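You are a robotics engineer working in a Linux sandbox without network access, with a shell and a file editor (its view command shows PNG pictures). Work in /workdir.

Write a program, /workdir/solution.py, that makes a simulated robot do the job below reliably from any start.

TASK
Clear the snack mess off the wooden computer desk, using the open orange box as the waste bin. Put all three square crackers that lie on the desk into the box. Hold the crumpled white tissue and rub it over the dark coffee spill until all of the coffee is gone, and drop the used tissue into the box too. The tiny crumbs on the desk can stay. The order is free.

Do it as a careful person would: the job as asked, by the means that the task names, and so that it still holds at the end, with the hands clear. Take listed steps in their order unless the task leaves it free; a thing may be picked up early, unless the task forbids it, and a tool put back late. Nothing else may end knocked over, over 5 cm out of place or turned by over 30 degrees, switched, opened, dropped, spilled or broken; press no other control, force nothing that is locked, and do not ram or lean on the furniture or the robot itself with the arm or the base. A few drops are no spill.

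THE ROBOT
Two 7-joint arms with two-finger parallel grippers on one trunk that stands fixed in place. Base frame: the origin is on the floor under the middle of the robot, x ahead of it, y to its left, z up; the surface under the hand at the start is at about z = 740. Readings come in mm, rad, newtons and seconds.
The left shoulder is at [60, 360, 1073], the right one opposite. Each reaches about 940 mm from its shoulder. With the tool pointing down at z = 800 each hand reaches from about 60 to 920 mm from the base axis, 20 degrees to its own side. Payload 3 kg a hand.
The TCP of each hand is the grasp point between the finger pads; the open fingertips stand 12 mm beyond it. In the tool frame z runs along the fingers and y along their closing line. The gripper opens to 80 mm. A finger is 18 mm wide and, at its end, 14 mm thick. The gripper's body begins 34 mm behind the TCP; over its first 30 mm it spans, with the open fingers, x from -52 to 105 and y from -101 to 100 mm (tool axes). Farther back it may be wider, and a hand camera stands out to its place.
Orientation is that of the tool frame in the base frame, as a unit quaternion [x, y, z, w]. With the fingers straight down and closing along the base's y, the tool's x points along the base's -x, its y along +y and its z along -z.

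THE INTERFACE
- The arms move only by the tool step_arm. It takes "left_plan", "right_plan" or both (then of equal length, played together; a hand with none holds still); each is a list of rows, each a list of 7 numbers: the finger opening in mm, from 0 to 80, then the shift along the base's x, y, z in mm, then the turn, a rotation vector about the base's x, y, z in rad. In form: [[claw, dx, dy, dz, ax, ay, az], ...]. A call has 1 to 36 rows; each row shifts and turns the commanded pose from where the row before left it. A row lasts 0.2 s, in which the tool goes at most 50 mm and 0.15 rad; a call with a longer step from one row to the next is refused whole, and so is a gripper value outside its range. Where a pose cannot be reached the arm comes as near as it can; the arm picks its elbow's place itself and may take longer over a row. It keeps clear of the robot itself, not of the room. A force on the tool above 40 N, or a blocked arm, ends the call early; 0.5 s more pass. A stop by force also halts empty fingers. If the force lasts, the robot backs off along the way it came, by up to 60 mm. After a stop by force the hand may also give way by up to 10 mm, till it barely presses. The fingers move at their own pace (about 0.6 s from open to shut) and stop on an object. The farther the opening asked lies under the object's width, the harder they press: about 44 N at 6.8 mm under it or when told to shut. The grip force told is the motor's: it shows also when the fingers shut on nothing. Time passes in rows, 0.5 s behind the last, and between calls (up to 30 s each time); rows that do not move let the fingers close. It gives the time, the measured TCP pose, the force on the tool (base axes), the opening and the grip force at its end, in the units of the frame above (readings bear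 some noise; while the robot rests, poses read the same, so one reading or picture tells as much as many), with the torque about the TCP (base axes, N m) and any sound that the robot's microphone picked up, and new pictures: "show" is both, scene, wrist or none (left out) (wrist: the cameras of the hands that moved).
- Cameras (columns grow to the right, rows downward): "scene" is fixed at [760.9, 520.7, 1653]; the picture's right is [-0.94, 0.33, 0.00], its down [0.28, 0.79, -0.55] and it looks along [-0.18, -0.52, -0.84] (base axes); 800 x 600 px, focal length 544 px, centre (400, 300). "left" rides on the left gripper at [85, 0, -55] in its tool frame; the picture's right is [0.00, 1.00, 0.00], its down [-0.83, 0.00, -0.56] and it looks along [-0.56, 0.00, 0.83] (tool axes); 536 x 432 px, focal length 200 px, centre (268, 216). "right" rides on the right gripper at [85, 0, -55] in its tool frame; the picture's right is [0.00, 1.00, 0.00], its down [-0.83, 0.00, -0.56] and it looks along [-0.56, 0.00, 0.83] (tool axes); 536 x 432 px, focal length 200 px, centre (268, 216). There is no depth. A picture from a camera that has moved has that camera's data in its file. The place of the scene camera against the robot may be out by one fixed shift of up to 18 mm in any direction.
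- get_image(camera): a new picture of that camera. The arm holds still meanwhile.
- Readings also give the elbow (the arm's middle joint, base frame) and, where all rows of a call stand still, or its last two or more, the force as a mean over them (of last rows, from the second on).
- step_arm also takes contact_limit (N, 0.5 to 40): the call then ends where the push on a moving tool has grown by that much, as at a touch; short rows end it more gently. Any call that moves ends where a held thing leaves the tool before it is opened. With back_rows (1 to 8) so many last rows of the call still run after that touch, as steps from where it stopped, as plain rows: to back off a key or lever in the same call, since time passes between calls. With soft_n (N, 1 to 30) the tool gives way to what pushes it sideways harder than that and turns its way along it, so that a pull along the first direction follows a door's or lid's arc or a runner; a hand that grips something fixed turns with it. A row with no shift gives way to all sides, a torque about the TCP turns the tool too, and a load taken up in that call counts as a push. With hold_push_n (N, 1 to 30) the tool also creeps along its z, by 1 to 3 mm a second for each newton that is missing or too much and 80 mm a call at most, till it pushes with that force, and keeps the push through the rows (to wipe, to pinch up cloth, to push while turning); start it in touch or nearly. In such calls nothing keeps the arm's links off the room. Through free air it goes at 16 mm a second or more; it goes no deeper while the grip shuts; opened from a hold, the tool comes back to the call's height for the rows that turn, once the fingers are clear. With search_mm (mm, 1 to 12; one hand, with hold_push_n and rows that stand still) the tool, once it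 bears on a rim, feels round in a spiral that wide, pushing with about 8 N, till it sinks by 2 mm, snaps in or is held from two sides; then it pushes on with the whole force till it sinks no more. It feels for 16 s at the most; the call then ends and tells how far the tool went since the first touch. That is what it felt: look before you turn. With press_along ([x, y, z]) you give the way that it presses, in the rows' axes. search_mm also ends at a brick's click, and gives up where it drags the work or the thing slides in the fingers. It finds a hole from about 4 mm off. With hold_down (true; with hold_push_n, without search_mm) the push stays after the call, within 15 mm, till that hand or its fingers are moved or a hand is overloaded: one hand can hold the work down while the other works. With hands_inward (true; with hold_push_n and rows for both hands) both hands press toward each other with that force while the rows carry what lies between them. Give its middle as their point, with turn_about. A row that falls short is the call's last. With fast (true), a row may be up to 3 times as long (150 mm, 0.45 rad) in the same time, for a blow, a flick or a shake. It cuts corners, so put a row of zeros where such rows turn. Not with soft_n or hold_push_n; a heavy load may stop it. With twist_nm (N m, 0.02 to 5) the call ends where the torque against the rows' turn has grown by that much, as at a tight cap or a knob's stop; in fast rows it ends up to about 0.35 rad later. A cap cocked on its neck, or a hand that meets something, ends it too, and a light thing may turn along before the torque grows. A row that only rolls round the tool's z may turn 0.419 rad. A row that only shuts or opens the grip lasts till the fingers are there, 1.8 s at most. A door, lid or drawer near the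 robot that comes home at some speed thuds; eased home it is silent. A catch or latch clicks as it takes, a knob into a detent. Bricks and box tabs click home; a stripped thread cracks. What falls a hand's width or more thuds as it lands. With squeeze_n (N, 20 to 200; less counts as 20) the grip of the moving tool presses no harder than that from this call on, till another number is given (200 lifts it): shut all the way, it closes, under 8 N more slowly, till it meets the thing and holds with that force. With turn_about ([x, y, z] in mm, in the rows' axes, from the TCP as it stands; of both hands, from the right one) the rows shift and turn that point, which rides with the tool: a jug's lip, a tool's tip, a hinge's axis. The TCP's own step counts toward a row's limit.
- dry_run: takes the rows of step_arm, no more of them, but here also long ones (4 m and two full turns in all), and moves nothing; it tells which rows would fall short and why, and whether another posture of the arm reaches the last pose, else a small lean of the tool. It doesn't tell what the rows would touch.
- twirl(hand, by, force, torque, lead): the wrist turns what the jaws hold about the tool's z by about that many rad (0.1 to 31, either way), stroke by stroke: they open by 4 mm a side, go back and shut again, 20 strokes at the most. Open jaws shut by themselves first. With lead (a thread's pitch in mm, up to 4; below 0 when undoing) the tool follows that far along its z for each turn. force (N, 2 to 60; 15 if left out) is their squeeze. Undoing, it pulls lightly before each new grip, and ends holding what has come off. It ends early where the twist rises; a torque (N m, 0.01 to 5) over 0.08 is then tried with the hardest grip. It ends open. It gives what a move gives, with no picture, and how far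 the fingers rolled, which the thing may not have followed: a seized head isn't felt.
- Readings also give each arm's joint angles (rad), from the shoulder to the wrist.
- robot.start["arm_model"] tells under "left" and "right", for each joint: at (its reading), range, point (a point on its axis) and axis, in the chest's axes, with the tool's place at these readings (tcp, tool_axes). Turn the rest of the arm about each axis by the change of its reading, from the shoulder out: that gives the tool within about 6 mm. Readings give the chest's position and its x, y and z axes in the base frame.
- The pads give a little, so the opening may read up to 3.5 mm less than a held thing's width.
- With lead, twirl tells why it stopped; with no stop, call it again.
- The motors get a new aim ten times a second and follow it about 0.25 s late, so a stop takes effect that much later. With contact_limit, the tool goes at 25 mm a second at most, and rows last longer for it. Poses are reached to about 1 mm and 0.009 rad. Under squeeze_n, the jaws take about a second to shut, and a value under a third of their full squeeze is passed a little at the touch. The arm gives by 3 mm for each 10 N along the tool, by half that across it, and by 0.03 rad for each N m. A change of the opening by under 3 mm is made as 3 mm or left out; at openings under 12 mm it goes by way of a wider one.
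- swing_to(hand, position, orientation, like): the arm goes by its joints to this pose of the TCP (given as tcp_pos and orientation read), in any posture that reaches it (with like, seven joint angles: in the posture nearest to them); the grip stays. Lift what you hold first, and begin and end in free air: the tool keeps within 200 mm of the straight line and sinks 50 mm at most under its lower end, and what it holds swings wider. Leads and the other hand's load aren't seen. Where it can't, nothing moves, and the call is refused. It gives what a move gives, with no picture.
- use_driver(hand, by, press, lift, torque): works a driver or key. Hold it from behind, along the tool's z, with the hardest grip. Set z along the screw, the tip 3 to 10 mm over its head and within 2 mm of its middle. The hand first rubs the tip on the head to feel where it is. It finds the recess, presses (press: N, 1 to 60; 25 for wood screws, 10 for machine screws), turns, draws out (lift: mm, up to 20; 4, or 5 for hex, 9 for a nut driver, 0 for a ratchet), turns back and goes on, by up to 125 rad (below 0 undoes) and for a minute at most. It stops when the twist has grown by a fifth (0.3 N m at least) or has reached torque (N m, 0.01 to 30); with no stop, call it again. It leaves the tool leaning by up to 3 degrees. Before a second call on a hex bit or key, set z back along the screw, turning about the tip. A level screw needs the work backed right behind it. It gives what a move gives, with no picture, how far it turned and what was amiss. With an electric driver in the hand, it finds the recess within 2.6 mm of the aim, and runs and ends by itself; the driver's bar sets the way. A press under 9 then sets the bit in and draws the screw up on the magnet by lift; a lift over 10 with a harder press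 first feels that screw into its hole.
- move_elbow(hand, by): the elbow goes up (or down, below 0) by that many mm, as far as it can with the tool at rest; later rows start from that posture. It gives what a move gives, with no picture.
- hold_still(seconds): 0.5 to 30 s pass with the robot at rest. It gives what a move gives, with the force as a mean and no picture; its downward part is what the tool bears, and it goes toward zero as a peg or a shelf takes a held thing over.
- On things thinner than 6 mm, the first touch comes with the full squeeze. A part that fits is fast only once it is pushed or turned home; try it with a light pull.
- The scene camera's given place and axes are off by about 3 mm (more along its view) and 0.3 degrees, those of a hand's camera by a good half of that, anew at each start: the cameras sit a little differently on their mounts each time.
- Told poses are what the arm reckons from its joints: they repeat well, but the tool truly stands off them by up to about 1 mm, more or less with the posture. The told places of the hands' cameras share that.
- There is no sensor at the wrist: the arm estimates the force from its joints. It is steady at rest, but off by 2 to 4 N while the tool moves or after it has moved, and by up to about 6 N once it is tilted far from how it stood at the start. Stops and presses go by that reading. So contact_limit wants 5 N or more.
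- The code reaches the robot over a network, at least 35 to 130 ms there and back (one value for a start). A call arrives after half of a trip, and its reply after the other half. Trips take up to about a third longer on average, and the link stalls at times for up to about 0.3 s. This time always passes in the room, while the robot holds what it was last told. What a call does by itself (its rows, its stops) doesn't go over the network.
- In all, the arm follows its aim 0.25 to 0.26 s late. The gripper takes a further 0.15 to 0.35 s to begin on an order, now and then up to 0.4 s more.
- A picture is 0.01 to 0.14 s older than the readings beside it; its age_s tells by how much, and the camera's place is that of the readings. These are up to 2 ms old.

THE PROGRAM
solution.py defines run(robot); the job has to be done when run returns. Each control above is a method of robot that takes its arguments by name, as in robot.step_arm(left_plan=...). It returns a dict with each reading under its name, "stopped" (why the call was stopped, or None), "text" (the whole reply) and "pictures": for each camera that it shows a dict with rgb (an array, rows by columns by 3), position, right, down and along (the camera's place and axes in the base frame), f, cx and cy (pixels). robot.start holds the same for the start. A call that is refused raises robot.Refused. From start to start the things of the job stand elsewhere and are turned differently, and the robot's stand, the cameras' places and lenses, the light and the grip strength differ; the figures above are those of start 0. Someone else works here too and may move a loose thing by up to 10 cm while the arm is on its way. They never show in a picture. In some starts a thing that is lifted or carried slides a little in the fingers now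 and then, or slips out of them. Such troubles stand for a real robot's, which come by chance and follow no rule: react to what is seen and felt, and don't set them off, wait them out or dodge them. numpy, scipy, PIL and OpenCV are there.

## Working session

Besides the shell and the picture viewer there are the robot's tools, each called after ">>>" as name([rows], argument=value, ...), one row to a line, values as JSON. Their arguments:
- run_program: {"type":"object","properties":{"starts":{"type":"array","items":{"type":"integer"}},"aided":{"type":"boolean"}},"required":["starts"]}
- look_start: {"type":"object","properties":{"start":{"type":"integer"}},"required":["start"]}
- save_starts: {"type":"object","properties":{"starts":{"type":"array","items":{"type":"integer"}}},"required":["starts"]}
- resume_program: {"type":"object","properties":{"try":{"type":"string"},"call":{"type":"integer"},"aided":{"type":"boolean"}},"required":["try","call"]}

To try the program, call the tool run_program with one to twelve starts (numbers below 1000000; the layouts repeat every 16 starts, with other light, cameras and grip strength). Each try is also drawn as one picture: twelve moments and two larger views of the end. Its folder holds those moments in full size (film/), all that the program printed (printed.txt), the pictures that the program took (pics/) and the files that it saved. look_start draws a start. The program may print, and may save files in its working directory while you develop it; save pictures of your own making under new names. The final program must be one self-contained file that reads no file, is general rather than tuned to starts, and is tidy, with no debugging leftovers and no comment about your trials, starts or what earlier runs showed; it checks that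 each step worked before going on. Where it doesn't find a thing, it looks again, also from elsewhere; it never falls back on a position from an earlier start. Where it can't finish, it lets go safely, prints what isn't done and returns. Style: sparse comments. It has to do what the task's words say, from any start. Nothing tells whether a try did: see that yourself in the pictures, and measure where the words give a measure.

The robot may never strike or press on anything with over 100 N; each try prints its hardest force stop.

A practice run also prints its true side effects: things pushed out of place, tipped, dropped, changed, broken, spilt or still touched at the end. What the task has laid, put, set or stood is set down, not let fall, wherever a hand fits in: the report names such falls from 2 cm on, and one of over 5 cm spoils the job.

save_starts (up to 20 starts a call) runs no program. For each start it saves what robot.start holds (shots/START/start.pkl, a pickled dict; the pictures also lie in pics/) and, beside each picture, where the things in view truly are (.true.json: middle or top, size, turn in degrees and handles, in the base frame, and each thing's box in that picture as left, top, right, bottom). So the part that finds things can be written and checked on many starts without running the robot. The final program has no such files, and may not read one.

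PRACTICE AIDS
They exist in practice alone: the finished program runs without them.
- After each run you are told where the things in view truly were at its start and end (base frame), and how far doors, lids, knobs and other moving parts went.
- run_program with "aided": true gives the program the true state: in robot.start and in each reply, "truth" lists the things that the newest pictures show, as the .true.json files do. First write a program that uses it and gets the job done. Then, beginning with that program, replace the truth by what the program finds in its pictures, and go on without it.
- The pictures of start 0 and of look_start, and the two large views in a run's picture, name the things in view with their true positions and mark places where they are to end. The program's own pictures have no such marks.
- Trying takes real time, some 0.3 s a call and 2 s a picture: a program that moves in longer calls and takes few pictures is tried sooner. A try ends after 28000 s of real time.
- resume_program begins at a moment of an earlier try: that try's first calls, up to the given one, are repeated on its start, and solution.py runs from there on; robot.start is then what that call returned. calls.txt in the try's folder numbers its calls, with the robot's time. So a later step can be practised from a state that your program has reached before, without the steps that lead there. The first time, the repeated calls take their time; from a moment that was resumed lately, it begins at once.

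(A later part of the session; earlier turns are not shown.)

```bash
cd /workdir; ls; ls dev; wc -l dev/p*.py; cat dev/build.sh; cat dev/p1_geom.py
```

```text
dev
pics
runs
shots
solution.py
start0
base.py
build.sh
e1.py
e2.py
e3.py
e4.py
lg.sh
mont.py
p1_geom.py
p2_see.py
p3_hand.py
p4_job.py
p9_log.py
rep.py
st1.py
t2.py
t3.py
t4.py
t5.py
t6.py
t_plan.py
t_see.py
u.py
  149 dev/p1_geom.py
  360 dev/p2_see.py
  151 dev/p3_hand.py
  478 dev/p4_job.py
   62 dev/p9_log.py
 1200 total
cd /workdir; cat dev/p1_geom.py dev/p2_see.py dev/p3_hand.py dev/p4_job.py $1 > solution.py
"""Clear the desk: crackers into the box, wipe up the coffee, tissue into the box.

The right hand serves the box. The left hand wipes, and sets whatever the right
hand cannot reach down in the middle of the desk. Lengths are mm, angles rad.
"""
import functools
import itertools
from typing import NamedTuple

import cv2
import numpy as np
from scipy import ndimage, optimize
from scipy.spatial.transform import Rotation

DESK_Z = 740.0
FREE_DEPTH = 440.0  # from the desk's front edge to just before the monitor
WORK_AREA = (480.0, 1060.0, -480.0, 640.0)
CRACKERS = 3
CRACKER_SIZE = np.array([44.0, 44.0, 8.0])
HOLE_PITCH = 11.5
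BOX_SIZE = np.array([311.0, 191.0, 116.0])
BOX_WALL = 3.0
RIM_Z = DESK_Z + BOX_SIZE[2]
TRAVEL_Z, LOOK_Z = RIM_Z + 40.0, RIM_Z + 135.0
FINGERTIP = 12.0
FINGER_HALF_WIDTH = 9.0
GRASP_OPENING, PINCH_OPENING = 66.0, 60.0
GENTLE_OPENING = CRACKER_SIZE[0] - 2.5  # about 10 N; crackers are brittle
HAND_OFF_CENTRE = 27.0  # the camera makes the hand wider on one side
WRIST_REACH, WRIST_BACK, WRIST_OFFSET = 719.0, 207.0, 88.0
STILL = (0.0,) * 6
DOWN = [0, 0, -1]


class Trouble(Exception):
    """A step did not work; the hand must be freed and the desk looked at anew."""


def unit(angle):
    return np.array([np.cos(angle), np.sin(angle)])


def bearing(vector):
    return float(np.arctan2(vector[1], vector[0]))


def wrap(angle, period=2 * np.pi):
    return (angle + period / 2) % period - period / 2


def apart(a, b):
    return float(np.hypot(a[0] - b[0], a[1] - b[1]))


def about_z(angle):
    c, s = np.cos(angle), np.sin(angle)
    return np.array([[c, -s, 0.0], [s, c, 0.0], [0.0, 0.0, 1.0]])


def leaning(lean):
    return Rotation.from_rotvec([lean[1], -lean[0], 0.0]).as_matrix()


class Pose(NamedTuple):
    """Fingers down, turned by yaw, then leant by |lean| so that they point along lean."""
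    pos: np.ndarray
    yaw: float = 0.0
    lean: np.ndarray = np.zeros(2)

    @property
    def axes(self):
        return leaning(self.lean) @ about_z(self.yaw) @ np.diag([-1.0, 1.0, -1.0])

    def at_height(self, z):
        return self._replace(pos=np.array([self.pos[0], self.pos[1], z]))

    def over(self, xy):
        return self._replace(pos=np.array([xy[0], xy[1], self.pos[2]]))


class Block:
    """A cuboid."""

    def __init__(self, centre, size, axes=np.eye(3)):
        self.centre = np.array(centre, float)
        self.half = np.array(size, float) / 2
        self.axes = axes

    @classmethod
    def standing(cls, x, y, yaw, size, base=DESK_Z):
        return cls([x, y, base + size[2] / 2], size, about_z(yaw))

    @classmethod
    def spanning(cls, *spans):
        return cls(np.mean(spans, axis=1), np.ptp(spans, axis=1))

    @property
    def yaw(self):
        return bearing(self.axes[:, 0])

    def placed(self, pos, axes):
        return Block(pos + axes @ self.centre, 2 * self.half, axes @ self.axes)

    def local(self, points):
        return (points - self.centre) @ self.axes

    def distance(self, points):
        return np.linalg.norm(np.maximum(np.abs(self.local(points)) - self.half, 0), axis=-1)

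    def hides(self, eye, points, margin):
        start = self.local(eye)
        step = self.local(points) - start + 1e-9
        a, b = (-self.half - margin - start) / step, (self.half + margin - start) / step
        enter, leave = np.minimum(a, b).max(axis=-1), np.maximum(a, b).min(axis=-1)
        return (enter < leave) & (enter < 1) & (leave > 0)

    def outline(self, spacing=12.0):
        """Points round its two z faces."""
        x, y = (np.linspace(-h, h, int(2 * h / spacing) + 2) for h in self.half[:2])
        ring = [(a, b) for a in x for b in y[[0, -1]]] + [(a, b) for a in x[[0, -1]] for b in y[1:-1]]
        points = np.array([(a, b, z) for a, b in ring for z in (-self.half[2], self.half[2])])
        return points @ self.axes.T + self.centre


HAND_BODY = [Block.spanning((-23, 23), (-103, 103), (-105, -34)),
             Block.spanning((-53, -28), (-17, 17), (-80, -44)),
             Block.spanning((72, 95), (-13, 13), (-95, -49)),
             Block.spanning((95, 107), (-13, 13), (-80, -55)),
             Block.spanning((-32, 32), (-92, 92), (-145, -105)),
             Block.spanning((-45, 45), (-45, 45), (-160, -105))]
HAND_POINTS = np.vstack([block.outline() for block in HAND_BODY])


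def finger_blocks(opening):
    gap = opening / 2
    return [Block.spanning((-10, 10), side * np.array(y), z) for side in (1, -1)
            for y, z in (((gap, gap + 15), (-10, FINGERTIP)), ((gap + 3, gap + 28), (-34, -10)))]


@functools.lru_cache
def finger_points(opening):
    return np.vstack([block.outline() for block in finger_blocks(opening)])


def touch_height(tilt):
    """TCP height at which the fingertips meet the desk."""
    return DESK_Z + FINGERTIP * np.cos(tilt) + FINGER_HALF_WIDTH * abs(np.sin(tilt))
```

```bash
cd /workdir; cat dev/p2_see.py
```

```text
class Grid:
    """A level plane sampled in square cells; rows run along x, columns along y."""

    def __init__(self, area, z, cell):
        self.origin, self.cell = np.array([area[0], area[2]], float), cell
        x = area[0] + cell * np.arange(round((area[1] - area[0]) / cell))
        y = area[2] + cell * np.arange(round((area[3] - area[2]) / cell))
        self.points = np.stack(np.meshgrid(x, y, [z], indexing="ij"), axis=-1)[:, :, 0]

    @classmethod
    def around(cls, centre, radius, z, cell):
        return cls((centre[0] - radius, centre[0] + radius,
                    centre[1] - radius, centre[1] + radius), z, cell)

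    def read(self, field, points):
        index = (np.asarray(points)[..., :2] - self.origin) / self.cell
        values = ndimage.map_coordinates(field, index.reshape(-1, 2).T, order=1, mode="nearest")
        return values.reshape(index.shape[:-1])

    def kernel(self, radius, yaw):
        """Coordinates of a filter's cells along and across the direction yaw."""
        n = int(radius / self.cell)
        x, y = np.mgrid[-n:n + 1, -n:n + 1] * self.cell
        return x * np.cos(yaw) + y * np.sin(yaw), y * np.cos(yaw) - x * np.sin(yaw)

    def blobs(self, mask, thinnest):
        """Connected parts of a mask, largest first."""
        size = int(thinnest / self.cell) | 1
        disc = cv2.getStructuringElement(cv2.MORPH_ELLIPSE, (size, size))
        labels, count = ndimage.label(cv2.morphologyEx(mask.astype(np.uint8), cv2.MORPH_OPEN, disc))
        return sorted((labels == i + 1 for i in range(count)), key=np.sum, reverse=True)

    def area(self, mask):
        return float(mask.sum() * self.cell ** 2)

    def blur(self, field, width):
        return cv2.GaussianBlur(field.astype(np.float32), (0, 0), width / self.cell)

    def shifted(self, field, by):
        matrix = np.float32([[1, 0, -by[1] / self.cell], [0, 1, -by[0] / self.cell]])
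        return cv2.warpAffine(field, matrix, field.shape[::-1], borderMode=cv2.BORDER_REPLICATE)

    def peaks(self, score, threshold, spacing):
        """Points where a score peaks above a threshold, highest first."""
        while score.max() > threshold:
            spot = self.points[np.unravel_index(score.argmax(), score.shape)]
            score = score * (np.linalg.norm(self.points - spot, axis=-1) > spacing)
            yield spot

    def creases(self, light):
        """Local strength of edges in their weakest direction; wood grain runs only one way."""
        gx, gy = np.gradient(self.blur(light - self.blur(light, 6), 1.5), self.cell)
        xx, yy, xy = (self.blur(product, 9) for product in (gx * gx, gy * gy, gx * gy))
        return np.sqrt(np.maximum((xx + yy) / 2 - np.hypot((xx - yy) / 2, xy), 0))


def correlate(field, kernel):
    return cv2.filter2D(field.astype(np.float32), -1, kernel.astype(np.float32),
                        borderType=cv2.BORDER_CONSTANT)


def side_points(pose, halves, offset):
    """Points along the four sides of a rectangle; halves holds each side's distance."""
    sides = []
    for i in range(4):
        normal, along = unit(pose[2] + i * np.pi / 2), unit(pose[2] + (i + 1) * np.pi / 2)
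        run = np.linspace(-0.85, 0.85, 40)[:, None] * halves[(i + 1) % 4] * along
        sides.append(pose[:2] + (halves[i] + offset) * normal + run)
    return np.array(sides)


def best_fit(score, pose, shift, turn):
    simplex = np.vstack([pose, pose + np.diag([shift, shift, turn])])
    return optimize.minimize(lambda p: -score(p), pose, method="Nelder-Mead",
                             options=dict(initial_simplex=simplex, xatol=0.05, fatol=1e-3)).x


class View:
    """A picture as log colour ratios (red/green, green/blue, brightness) relative to the wood."""

    def __init__(self, picture, own_parts=()):
        self.focal = float(picture["f"])
        self.middle = np.array([picture["cx"], picture["cy"]], np.float32) - 0.5
        self.eye = np.array(picture["position"], np.float32)
        self.axes = np.array([picture[key] for key in ("right", "down", "along")], np.float32).T
        smooth = cv2.GaussianBlur(picture["rgb"].astype(np.float32), (0, 0), 0.7)
        red, green, blue = cv2.split(np.log(smooth + 3))
        self.colour = cv2.merge([red - green, green - blue, green])
        clear = np.ones(red.shape, np.uint8)
        for block in own_parts:
            pixels, depth = self.project(block.outline())
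            cv2.fillConvexPoly(clear, cv2.convexHull(pixels[depth > 15].astype(np.int32)), 0)
        self.clear = cv2.erode(clear, np.ones((7, 7)), borderValue=0)
        red, yellow, light, seen = self.sample(Grid(WORK_AREA, DESK_Z, 8).points, np.inf)
        wood = seen & (red > 0.1) & (red < 0.45) & (yellow > 0.38) & (yellow < 0.72) & (light > 3.8)
        if wood.sum() < 50:
            raise Trouble("the desk is not in view")
        self.colour -= np.float32([np.median(channel[wood]) for channel in (red, yellow, light)])

    def project(self, points):
        local = (points.astype(np.float32) - self.eye) @ self.axes
        depth = np.maximum(local[..., 2], 1e-3)
        return (self.middle + self.focal * local[..., :2] / depth[..., None]).clip(-2000, 3000), depth

    def sample(self, points, coarsest=4.0, box=None):
        """The colour ratios at a 2D array of points, and where pixels under coarsest mm show them."""
        pixels, depth = self.project(points)
        pixel_size = np.sqrt(depth ** 3 / np.maximum(self.eye[2] - points[..., 2], 1e-3)) / self.focal
        seen = cv2.remap(self.clear, pixels, None, cv2.INTER_NEAREST) > 0
        seen &= (depth > 1) & (pixel_size < coarsest)
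        if box is not None:
            seen[seen] = ~box.hides(self.eye, points[seen], 4.0)
        values = cv2.remap(self.colour, pixels, None, cv2.INTER_LINEAR)
        return values[..., 0], values[..., 1], values[..., 2], seen

    def shows(self, block, box):
        return bool(self.sample(block.outline()[None], 3.0, box)[3].all())


class Desk:
    """The desk top as the hull of the wood in wide views, and the dark things that stand on it."""

    def __init__(self, views, box):
        self.grid = Grid(WORK_AREA, DESK_Z, 4)
        wood, dark = np.zeros((2, *self.grid.points.shape[:2]), bool)
        for view in views:
            red, yellow, light, seen = view.sample(self.grid.points, 6.0, box)
            wood |= seen & (np.abs(red) < 0.15) & (yellow > -0.1) & (yellow < 0.3) & (light > -1.0)
            dark |= seen & (((light < -0.7) & (red + yellow < -0.3)) | ((light < -1.5) & (yellow < 0.3)))
        parts = self.grid.blobs(wood, 24)
        if not parts:
            raise Trouble("the desk top was not found")
        hull = cv2.convexHull(np.argwhere(parts[0])[:, ::-1].astype(np.int32))
        top = cv2.fillConvexPoly(np.zeros(wood.shape, np.uint8), hull, 1) > 0
        self.inset = ndimage.distance_transform_edt(top) * self.grid.cell
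        self.front = self.grid.points[top][:, 0].min()
        dark &= (self.inset > 8) & (self.grid.points[..., 0] > self.front + 40)
        dark = ndimage.binary_opening(dark, np.ones((2, 2)))
        self.room = ndimage.distance_transform_edt(~dark) * self.grid.cell if dark.any() else dark + 1e3

    def margin(self, points):
        return self.grid.read(self.inset, points)

    def clutter_distance(self, points):
        return self.grid.read(self.room, points)


def guess_box(view):
    """Where the rim's outline best matches what is orange."""
    area = (*WORK_AREA[:2], WORK_AREA[2] - 60, 240)
    red, _, light, seen = view.sample(Grid(area, RIM_Z, 2).points, 5.0)
    orange = np.clip(red / 0.3, 0, 1) * (seen & (light > -1.8))
    orange, grid = cv2.dilate(orange, np.ones((3, 3)))[::3, ::3], Grid(area, RIM_Z, 6)
    best, pose = -np.inf, None
    for yaw in np.radians(np.arange(0, 180, 3)):
        along, across = grid.kernel(192, yaw)
        outside = np.maximum(np.abs(along) - BOX_SIZE[0] / 2, np.abs(across) - BOX_SIZE[1] / 2)
        rim, inside = np.abs(outside + 1) < 4, np.abs(outside + 16) < 4
        match = correlate(orange, rim / rim.sum() - inside / inside.sum())
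        cell = np.unravel_index(match.argmax(), match.shape)
        if match[cell] > best:
            best, pose = match[cell], np.array([*grid.points[cell][:2], yaw])
    return pose


def fit_rim(view, guess):
    """The rim's best pose near a guess, and how well each of its sides shows there."""
    grid = Grid.around(guess, 210, RIM_Z, 1.5)
    red, _, light, seen = view.sample(grid.points, 5.0)
    field = np.where(seen, np.minimum(red, 0.6) + 0.25 * light, np.nan)
    halves = np.tile(BOX_SIZE[:2] - BOX_WALL, 2) / 2

    def showing(pose, shifts=0.0):
        rim, inside = (grid.read(field, side_points(pose, halves, offset) + shifts) for offset in (0.0, -5.5))
        return np.nan_to_num(np.tanh((rim - inside) / 0.1))

    shifts = np.array(list(itertools.product(np.arange(-14, 15, 2.0), repeat=2)))
    best, pose = -np.inf, None
    for yaw in guess[2] + np.radians(np.arange(-4, 5)):
        scores = showing(np.array([*guess[:2], yaw]), shifts[:, None, None]).mean(axis=(1, 2))
        if scores.max() > best:
            best, pose = scores.max(), np.array([*(guess[:2] + shifts[scores.argmax()]), yaw])
    pose = best_fit(lambda p: showing(p).mean(), pose, 1.0, 0.008)
    return pose, showing(pose).mean(axis=1)


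def find_box(view, last):
    """The box, if three sides of its rim show, else None; last is where it stood before."""
    fits = [fit_rim(view, guess) for guess in (guess_box(view), np.array([*last.centre[:2], last.yaw]))]
    pose, sides = max(fits, key=lambda fit: fit[1].sum())
    return Block.standing(*pose, BOX_SIZE) if np.sort(sides)[1] > 0.5 else None


def box_floor(view, box, margin):
    """A grid on the box's floor, its brightness, and its cells that are this far from the walls."""
    grid = Grid.around(box.centre, 180, DESK_Z + 12, 1.5)
    red, _, light, seen = view.sample(grid.points)
    inside = (np.abs(box.local(grid.points)[..., :2]) < box.half[:2] - margin).all(axis=-1)
    return grid, light + red, seen & inside


def find_binned(view, box):
    """Places of the crackers in the box, from their sharp outlines on its plain floor."""
    grid, light, inside = box_floor(view, box, BOX_WALL)
    edges = np.clip(light - grid.blur(light, 5), -0.08, 0.08) * inside
    half, score = CRACKER_SIZE[0] / 2, 0.0
    for yaw in np.radians(np.arange(0, 90, 7.5)):
        a, b = grid.kernel(40, yaw)
        sides = []
        for n, t in ((a, b), (-a, b), (b, a), (-b, a)):
            inner, outer = ((np.abs(n - half - d) < 2) & (np.abs(t) < half - 2) for d in (-2.5, 2.5))
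            sides.append(correlate(edges, inner / inner.sum() - outer / outer.sum()))
        score = np.maximum(score, np.sort(sides, axis=0)[:3].mean(axis=0))
    return list(grid.peaks(score * inside, 0.07, 30))


def crumpled_area(view, box):
    """How much of the box's floor is covered by creases."""
    grid, light, inside = box_floor(view, box, 15)
    return grid.area(inside & (grid.creases(light) > 0.02))


def crackers_by_holes(view, box):
    """Crackers near the camera, from the three rows of holes in their tops."""
    ahead = view.eye + view.axes[:, 2] * 0.6 * (view.eye[2] - DESK_Z)
    grid = Grid.around(ahead, 180, DESK_Z + CRACKER_SIZE[2], 1.0)
    _, _, light, seen = view.sample(grid.points, 1.8, box)
    light = grid.blur(light, 0.6)
    around = [grid.shifted(light, 2.8 * unit(a)) + grid.shifted(light, -2.8 * unit(a))
              for a in np.arange(4) * np.pi / 4]
    dots = np.clip(np.min(around, axis=0) / 2 - light, -0.02, 0.12) * seen
    wide = cv2.dilate(dots, np.ones((2, 2)))
    layout = HOLE_PITCH * np.array(list(itertools.product((-1, 0, 1), repeat=2)))

    def holes(pose):
        return pose[:2] + layout @ about_z(pose[2])[:2, :2].T

    def faintest(values):
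        return np.sort(values, axis=0)[:3].mean(axis=0)

    yaws, found = np.radians(np.arange(0, 90, 6)), []
    scores = [faintest([grid.shifted(wide, by) for by in holes(np.array([0, 0, yaw]))]) for yaw in yaws]
    for spot in grid.peaks(np.max(scores, axis=0), 0.018, 35):
        yaw = yaws[np.argmax([grid.read(score, spot) for score in scores])]
        pose = best_fit(lambda p: grid.read(dots, holes(p)).mean(), np.array([*spot[:2], yaw]), 0.7, 0.04)
        if faintest(grid.read(dots, holes(pose))) > 0.018:
            found.append(Block.standing(*pose, CRACKER_SIZE))
    return found


def square_scores(grid, field, usable):
    """How much a cracker-sized square at each cell stands out from all its four sides."""
    half, usable = CRACKER_SIZE[0] / 2, usable.astype(np.float32)

    def mean(kernel):
        cover = correlate(usable, kernel / kernel.sum())
        return correlate(field * usable, kernel / kernel.sum()) / np.maximum(cover, 0.2), cover

    scores = []
    for yaw in np.radians(np.arange(0, 90, 15)):
        a, b = grid.kernel(42, yaw)
        quarters = [mean((np.abs(a - i * half / 2) < half / 2 - 1) & (np.abs(b - j * half / 2) < half / 2 - 1))
                    for i in (1, -1) for j in (1, -1)]
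        inside, cover = np.array(quarters).swapaxes(0, 1)
        strips = np.sort([mean((np.abs(n - half - 8) < 4) & (np.abs(t) < half - 2))[0]
                          for n, t in ((a, b), (-a, b), (b, a), (-b, a))], axis=0)
        score = (inside.min(axis=0) + inside.mean(axis=0)) / 2 - 0.65 * strips[2] - 0.35 * strips[3]
        scores.append(score * (cover.min(axis=0) > 0.7))
    return np.max(scores, axis=0)


def crackers_by_colour(view, desk, box):
    """Crackers as squares that are a little yellower than any plank."""
    def measure(points):
        red, yellow, light, seen = view.sample(points, box=box)
        wet = ndimage.binary_dilation((red > 0.3) | (yellow > 0.62))
        usable = seen & ~wet & (light > -1.6) & (yellow > -0.16) & (desk.margin(points) > 0)
        return np.clip(yellow - 0.4 * red, -0.04, 0.2), usable

    area = (desk.front - 20, desk.front + FREE_DEPTH - 20, *WORK_AREA[2:])
    grid, found = Grid(area, DESK_Z + CRACKER_SIZE[2] / 2, 3), []
    for spot in grid.peaks(square_scores(grid, *measure(grid.points)), 0.07, 40):
        near = Grid.around(spot, 48, spot[2], 1)
        field = near.blur(np.multiply(*measure(near.points)), 1.3)
        # Seen at a slant, the cracker's sides widen its outline.
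        slant = (view.eye - spot)[:2] / (view.eye - spot)[2] * CRACKER_SIZE[2] / 2

        def edges(p):
            halves = [CRACKER_SIZE[0] / 2 + abs(unit(p[2] + i * np.pi / 2) @ slant) for i in range(4)]
            return (near.read(field, side_points(p, halves, -2.5))
                    - near.read(field, side_points(p, halves, 2.5))).mean()

        start = max((np.array([*spot[:2], yaw]) for yaw in np.radians(np.arange(0, 90, 10))), key=edges)
        pose = best_fit(edges, start, 2.0, 0.08)
        if edges(pose) > 0.05:
            found.append(Block.standing(*pose, CRACKER_SIZE))
    return found


def find_crackers(view, desk, box):
    """The crackers that lie on the desk."""
    found = []
    for cracker in crackers_by_holes(view, box) + crackers_by_colour(view, desk, box):
        on_desk = desk.margin(cracker.centre) > 0 and box.distance(cracker.centre) > 12
        if on_desk and all(apart(cracker.centre, other.centre) > 30 for other in found):
            found.append(cracker)
    return found


def find_coffee(view, desk, box):
    """Points of the spill, or None."""
    grid = Grid(WORK_AREA, DESK_Z, 2)
    red, yellow, light, seen = view.sample(grid.points, box=box)
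    mask = seen & (red > 0.17) & (yellow > 0.45) & (light < -0.4) & (desk.margin(grid.points) > 4)
    mask &= box.distance(grid.points) > 12
    for blob in grid.blobs(mask, 10):
        if 300 < grid.area(blob) < 12000:
            return grid.points[blob][:, :2]
    return None


def find_film(view, other, centre, desk, box):
    """Points round the spill that are more coffee-coloured in one view than in the other."""
    grid = Grid.around(centre, 100, DESK_Z, 1.5)
    (_, yellow, _, seen), (_, other_yellow, _, other_seen) = (v.sample(grid.points, box=box) for v in (view, other))
    usable = seen & other_seen & (desk.margin(grid.points) > 12)
    if usable.mean() < 0.3:
        raise Trouble("the spill's place is not in view")
    change = yellow - other_yellow
    change = grid.blur(np.clip(change - np.median(change[usable]), -0.06, 0.2) * usable, 3.5)
    noise = 1.5 * np.median(np.abs(change[usable]))
    stains = [blob for blob in grid.blobs(change > max(0.02, 3 * noise), 7) if grid.area(blob) > 120]
    return np.vstack([np.empty((0, 3))] + [grid.points[blob] for blob in stains])[:, :2]


def find_tissue(view, desk, box):
    """Points of the tissue on the desk, or None. Soaked, it is only a little paler than wood, but creased."""
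    grid = Grid(WORK_AREA, DESK_Z + 6, 2)
    red, yellow, light, seen = view.sample(grid.points, 5.0, box)
    # Sheen makes wood pale too, but only at a low angle and without a sharp outline.
    steep = np.linalg.norm(grid.points - view.eye, axis=-1) < 2.2 * (view.eye[2] - DESK_Z)
    usable = seen & steep & (desk.margin(grid.points) > 8) & (box.distance(grid.points) > 3)
    usable &= desk.clutter_distance(grid.points) > 0
    pale = -red - yellow
    white = (pale > 0.2) & (light > -0.8)
    soaked = (yellow < -0.06) & (light > -1.1) & (grid.creases(light) > 0.004)
    slopes = [np.hypot(*np.gradient(grid.blur(field, 1.5), grid.cell)) for field in (pale, light / 2)]
    sharpness = ndimage.maximum_filter(np.hypot(*slopes), 5)
    for mask in (white | soaked, white & (pale > 0.33)):
        for blob in grid.blobs(ndimage.binary_closing(mask & usable, np.ones((3, 3))), 20):
            points = grid.points[blob][:, :2]
            outline = ndimage.binary_dilation(blob) & ~blob
            if (2500 < grid.area(blob) < 38000 and np.median(light[blob]) > -0.7
                    and np.median(sharpness[outline]) > 0.018
                    and (desk.clutter_distance(grid.points[outline]) < 10).mean() < 0.25
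                    and points[:, 1].mean() > box.centre[1] - box.half[1]):
                return points
    return None
```

```bash
cd /workdir; cat dev/p3_hand.py; cat dev/p9_log.py
```

```text
def steps_between(start, goal, stride):
    """Rows of (shift, turn) from one pose to another."""
    shift = goal.pos - start.pos
    turn = abs(goal.yaw - start.yaw) + np.linalg.norm(goal.lean - start.lean)
    count = int(max(np.linalg.norm(shift) / stride, turn / 0.14)) + 1
    axes = [Pose(goal.pos, start.yaw + t * (goal.yaw - start.yaw),
                 start.lean + t * (goal.lean - start.lean)).axes for t in np.linspace(0, 1, count + 1)]
    return [(*(shift / count), *Rotation.from_matrix(b @ a.T).as_rotvec()) for a, b in itertools.pairwise(axes)]


class Hand:
    def __init__(self, robot, name):
        self.robot, self.name = robot, name
        self.side = 1 if name == "left" else -1
        self.shoulder = np.add(robot.start["arm_model"][name]["point"][1], robot.start["chest position"])
        self.rest = Pose(np.array([520.0, 400.0 * self.side, 1020.0]))
        self.claw = 80.0
        self.taken_at = None
        self.read(robot.start)

    @property
    def holding(self):
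        return self.taken_at is not None

    def read(self, reply):
        pos = np.array(reply[self.name + "_tcp_pos"], float)
        self.axes = Rotation.from_quat(reply[self.name + "_orientation"]).as_matrix()
        self.opening = reply[self.name + "_opening"]
        self.has_hold = reply[self.name + "_grip_force"] > 2 and self.opening > 0.6
        fingers = self.axes[:, 2]
        lean = np.arccos(np.clip(-fingers[2], -1, 1)) * unit(bearing(fingers))
        yaw = bearing(-(leaning(lean).T @ self.axes)[:, 0])
        # The last joint tells which way round the hand has turned.
        about = self.azimuth(pos) + self.side * reply[self.name + "_joint angles"][6]
        self.pose = Pose(pos, about + wrap(yaw - about), lean)

    def azimuth(self, pos):
        return bearing(pos[:2] - self.shoulder[:2])

    def yaws(self, pos, first, period):
        """All of first + k * period that the wrist can turn to at pos."""
        azimuth = self.azimuth(pos)
        count = int(2 * np.pi / period) + 1
        yaws = wrap(first, period) + period * np.arange(-count, count + 1)
        return [yaw for yaw in yaws if -3.45 < self.side * (yaw - azimuth) < 1.85]

    def wrist(self, pos, axes):
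        """Place of the wrist joint with the arm stretched toward the tool."""
        fingers = axes[:, 2]
        flange = pos - WRIST_BACK * fingers
        out = flange - self.shoulder
        out -= (out @ fingers) * fingers
        return flange - WRIST_OFFSET * out / np.linalg.norm(out)

    def slack(self, pose):
        return WRIST_REACH - np.linalg.norm(self.wrist(pose.pos, pose.axes) - self.shoulder)

    def within_reach(self, pose, slack=15):
        """The pose, drawn toward the shoulder as far as needed."""
        while self.slack(pose) < slack:
            pose = pose.over(pose.pos[:2] - 5 * unit(self.azimuth(pose.pos)))
        return pose

    def view(self, picture=None):
        picture = picture or self.robot.get_image(camera=self.name)["pictures"][self.name]
        parts = HAND_BODY[:1] + finger_blocks(self.opening)
        return View(picture, [block.placed(self.pose.pos, self.axes) for block in parts])

    def send(self, steps, **options):
        rows = [[float(value) for value in (self.claw, *step)] for step in steps]
        try:
            reply = self.robot.step_arm(**{self.name + "_plan": rows}, **options)
        except self.robot.Refused as refusal:
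            raise Trouble(f"a move was refused: {refusal}") from refusal
        self.read(reply)
        return reply["stopped"]

    def play(self, steps, **options):
        """Run rows, minding what is held; returns why they were cut short, or None."""
        for i in range(0, len(steps), 36):
            stopped = self.send(steps[i:i + 36], **options)
            if self.holding and (not self.has_hold or "left the tool" in (stopped or "")):
                self.send([STILL] * 3)
                if not self.has_hold:
                    self.taken_at = None
                    raise Trouble(f"the {self.name} hand lost what it held")
            if stopped:
                return stopped
        return None

    def is_at(self, goal, within):
        turn = Rotation.from_matrix(goal.axes @ self.axes.T).magnitude()
        return np.linalg.norm(goal.pos - self.pose.pos) < within and turn < within / 100

    def move(self, goal, stride=45.0):
        for _ in range(3):
            stopped = self.play(steps_between(self.pose, goal, stride))
            if self.is_at(goal, 5):
                return
            if stopped and "force" in stopped:
                break
        raise Trouble(f"the {self.name} hand did not get where it was sent ({stopped})")

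    def feel(self, goal):
        """Go down, creeping the last stretch, and stop at a touch; returns the way that is left."""
        for _ in range(4):
            before = self.pose.pos[2]
            near = goal.at_height(min(goal.pos[2] + 16, before))
            self.play(steps_between(self.pose, near, 45.0) + steps_between(near, goal, 1.5), contact_limit=6)
            left = self.pose.pos[2] - goal.pos[2]
            # The force reading wanders, so a touch counts only when it comes again at the same height.
            if left < 6.5 or before - self.pose.pos[2] < 3:
                break
            self.move(self.pose.at_height(self.pose.pos[2] + 1.5))
        return left

    def rise(self, z=TRAVEL_Z):
        if self.pose.pos[2] < z - 5:
            self.move(self.within_reach(self.pose.at_height(z), 0), 35.0)

    def travel(self, goal):
        """Go to a pose by way of the free air above the box's rim."""
        if self.is_at(goal, 3):
            return
        self.rise()
        self.move(goal.at_height(max(goal.pos[2], TRAVEL_Z)))
        if goal.pos[2] < TRAVEL_Z:
            self.move(goal)

    def take(self, claw, **options):
        self.claw = claw
        self.send([STILL] * 2, **options)
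        if not self.has_hold:
            raise Trouble(f"the {self.name} hand closed on nothing")
        self.taken_at = self.pose

    def release(self, claw):
        self.claw, self.taken_at = min(claw, 80.0), None
        self.send([STILL] * 2)

    def get_clear(self):
        """Put back what is held, open the fingers and rise."""
        if self.holding:
            if apart(self.pose.pos, self.taken_at.pos) > 5:
                self.travel(self.taken_at.at_height(DESK_Z + 45))
            self.feel(self.taken_at)
        if self.holding or self.claw < PINCH_OPENING:
            self.release(GRASP_OPENING)
        self.rise()




_run = run


def run(robot):
    import time, sys
    np.set_printoptions(precision=1, suppress=True, linewidth=200)
    log = open("log.txt", "w")
    state = {"n": 0}

    class Proxy:
        start, Refused = robot.start, robot.Refused

        def __getattr__(self, name):
            def call(**k):
                r = getattr(robot, name)(**k)
                state["n"] += 1
                f, who = sys._getframe(1), []
                while f and f.f_code.co_name != "run":
                    who.append(f.f_code.co_name); f = f.f_back
                who = "<".join(w for w in who if w not in ("play", "send", "attempt", "_run"))[:70]
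                if name == "step_arm":
                    h = "left" if "left_plan" in k else "right"
                    print(state["n"], f"t{r['clock']}", h[0].upper(), r[h + "_tcp_pos"], "o", r[h + "_opening"], r[h + "_grip_force"],
                          "f", r[h + "_contact_force"], "q", np.round(r[h + "_joint angles"], 2).tolist(), who, ("STOP " + r["stopped"][:150]) if r["stopped"] else "",
                          *[l for l in r["text"].split("\n") if "sound" in l or "heard" in l], file=log, flush=True)
                else:
                    print(state["n"], name, k.get("camera"), who, file=log, flush=True)
                    if r.get("truth"):
                        print("    TRUTH", [(t["name"][:4], t["centre"], t.get("yaw")) for t in r["truth"] if t["name"] in ("cracker", "shoe box", "crumpled tissue")], file=log, flush=True)
                return r
            return call

    def spy(name, show):
        f = globals()[name]

        def g(*a, **k):
            r = f(*a, **k)
            print("   ", name, None if r is None else show(r), file=log, flush=True)
            return r
        globals()[name] = g
    blk = lambda b: (*b.centre[:2].round(1).tolist(), round(float(np.degrees(b.yaw))))
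    spy("find_box", blk)
    spy("find_crackers", lambda r: [blk(b) for b in r])
    spy("find_tissue", lambda r: (r.mean(0), len(r) * 4))
    spy("find_coffee", lambda r: (r.min(0), r.max(0)))
    spy("find_binned", lambda r: [p[:2].round().tolist() for p in r])
    spy("find_film", lambda r: (round(len(r) * 2.25), r.min(0), r.max(0)) if len(r) else 0)
    spy("crumpled_area", round)
    import builtins

    def both(*a, **k):
        builtins.print(*a, **k)
        if "file" not in k:
            builtins.print("   PRINT", *a, file=log, flush=True)
    globals()["print"] = both
    t0 = time.time()
    try:
        _run(Proxy())
    finally:
        print("real", round(time.time() - t0))
```

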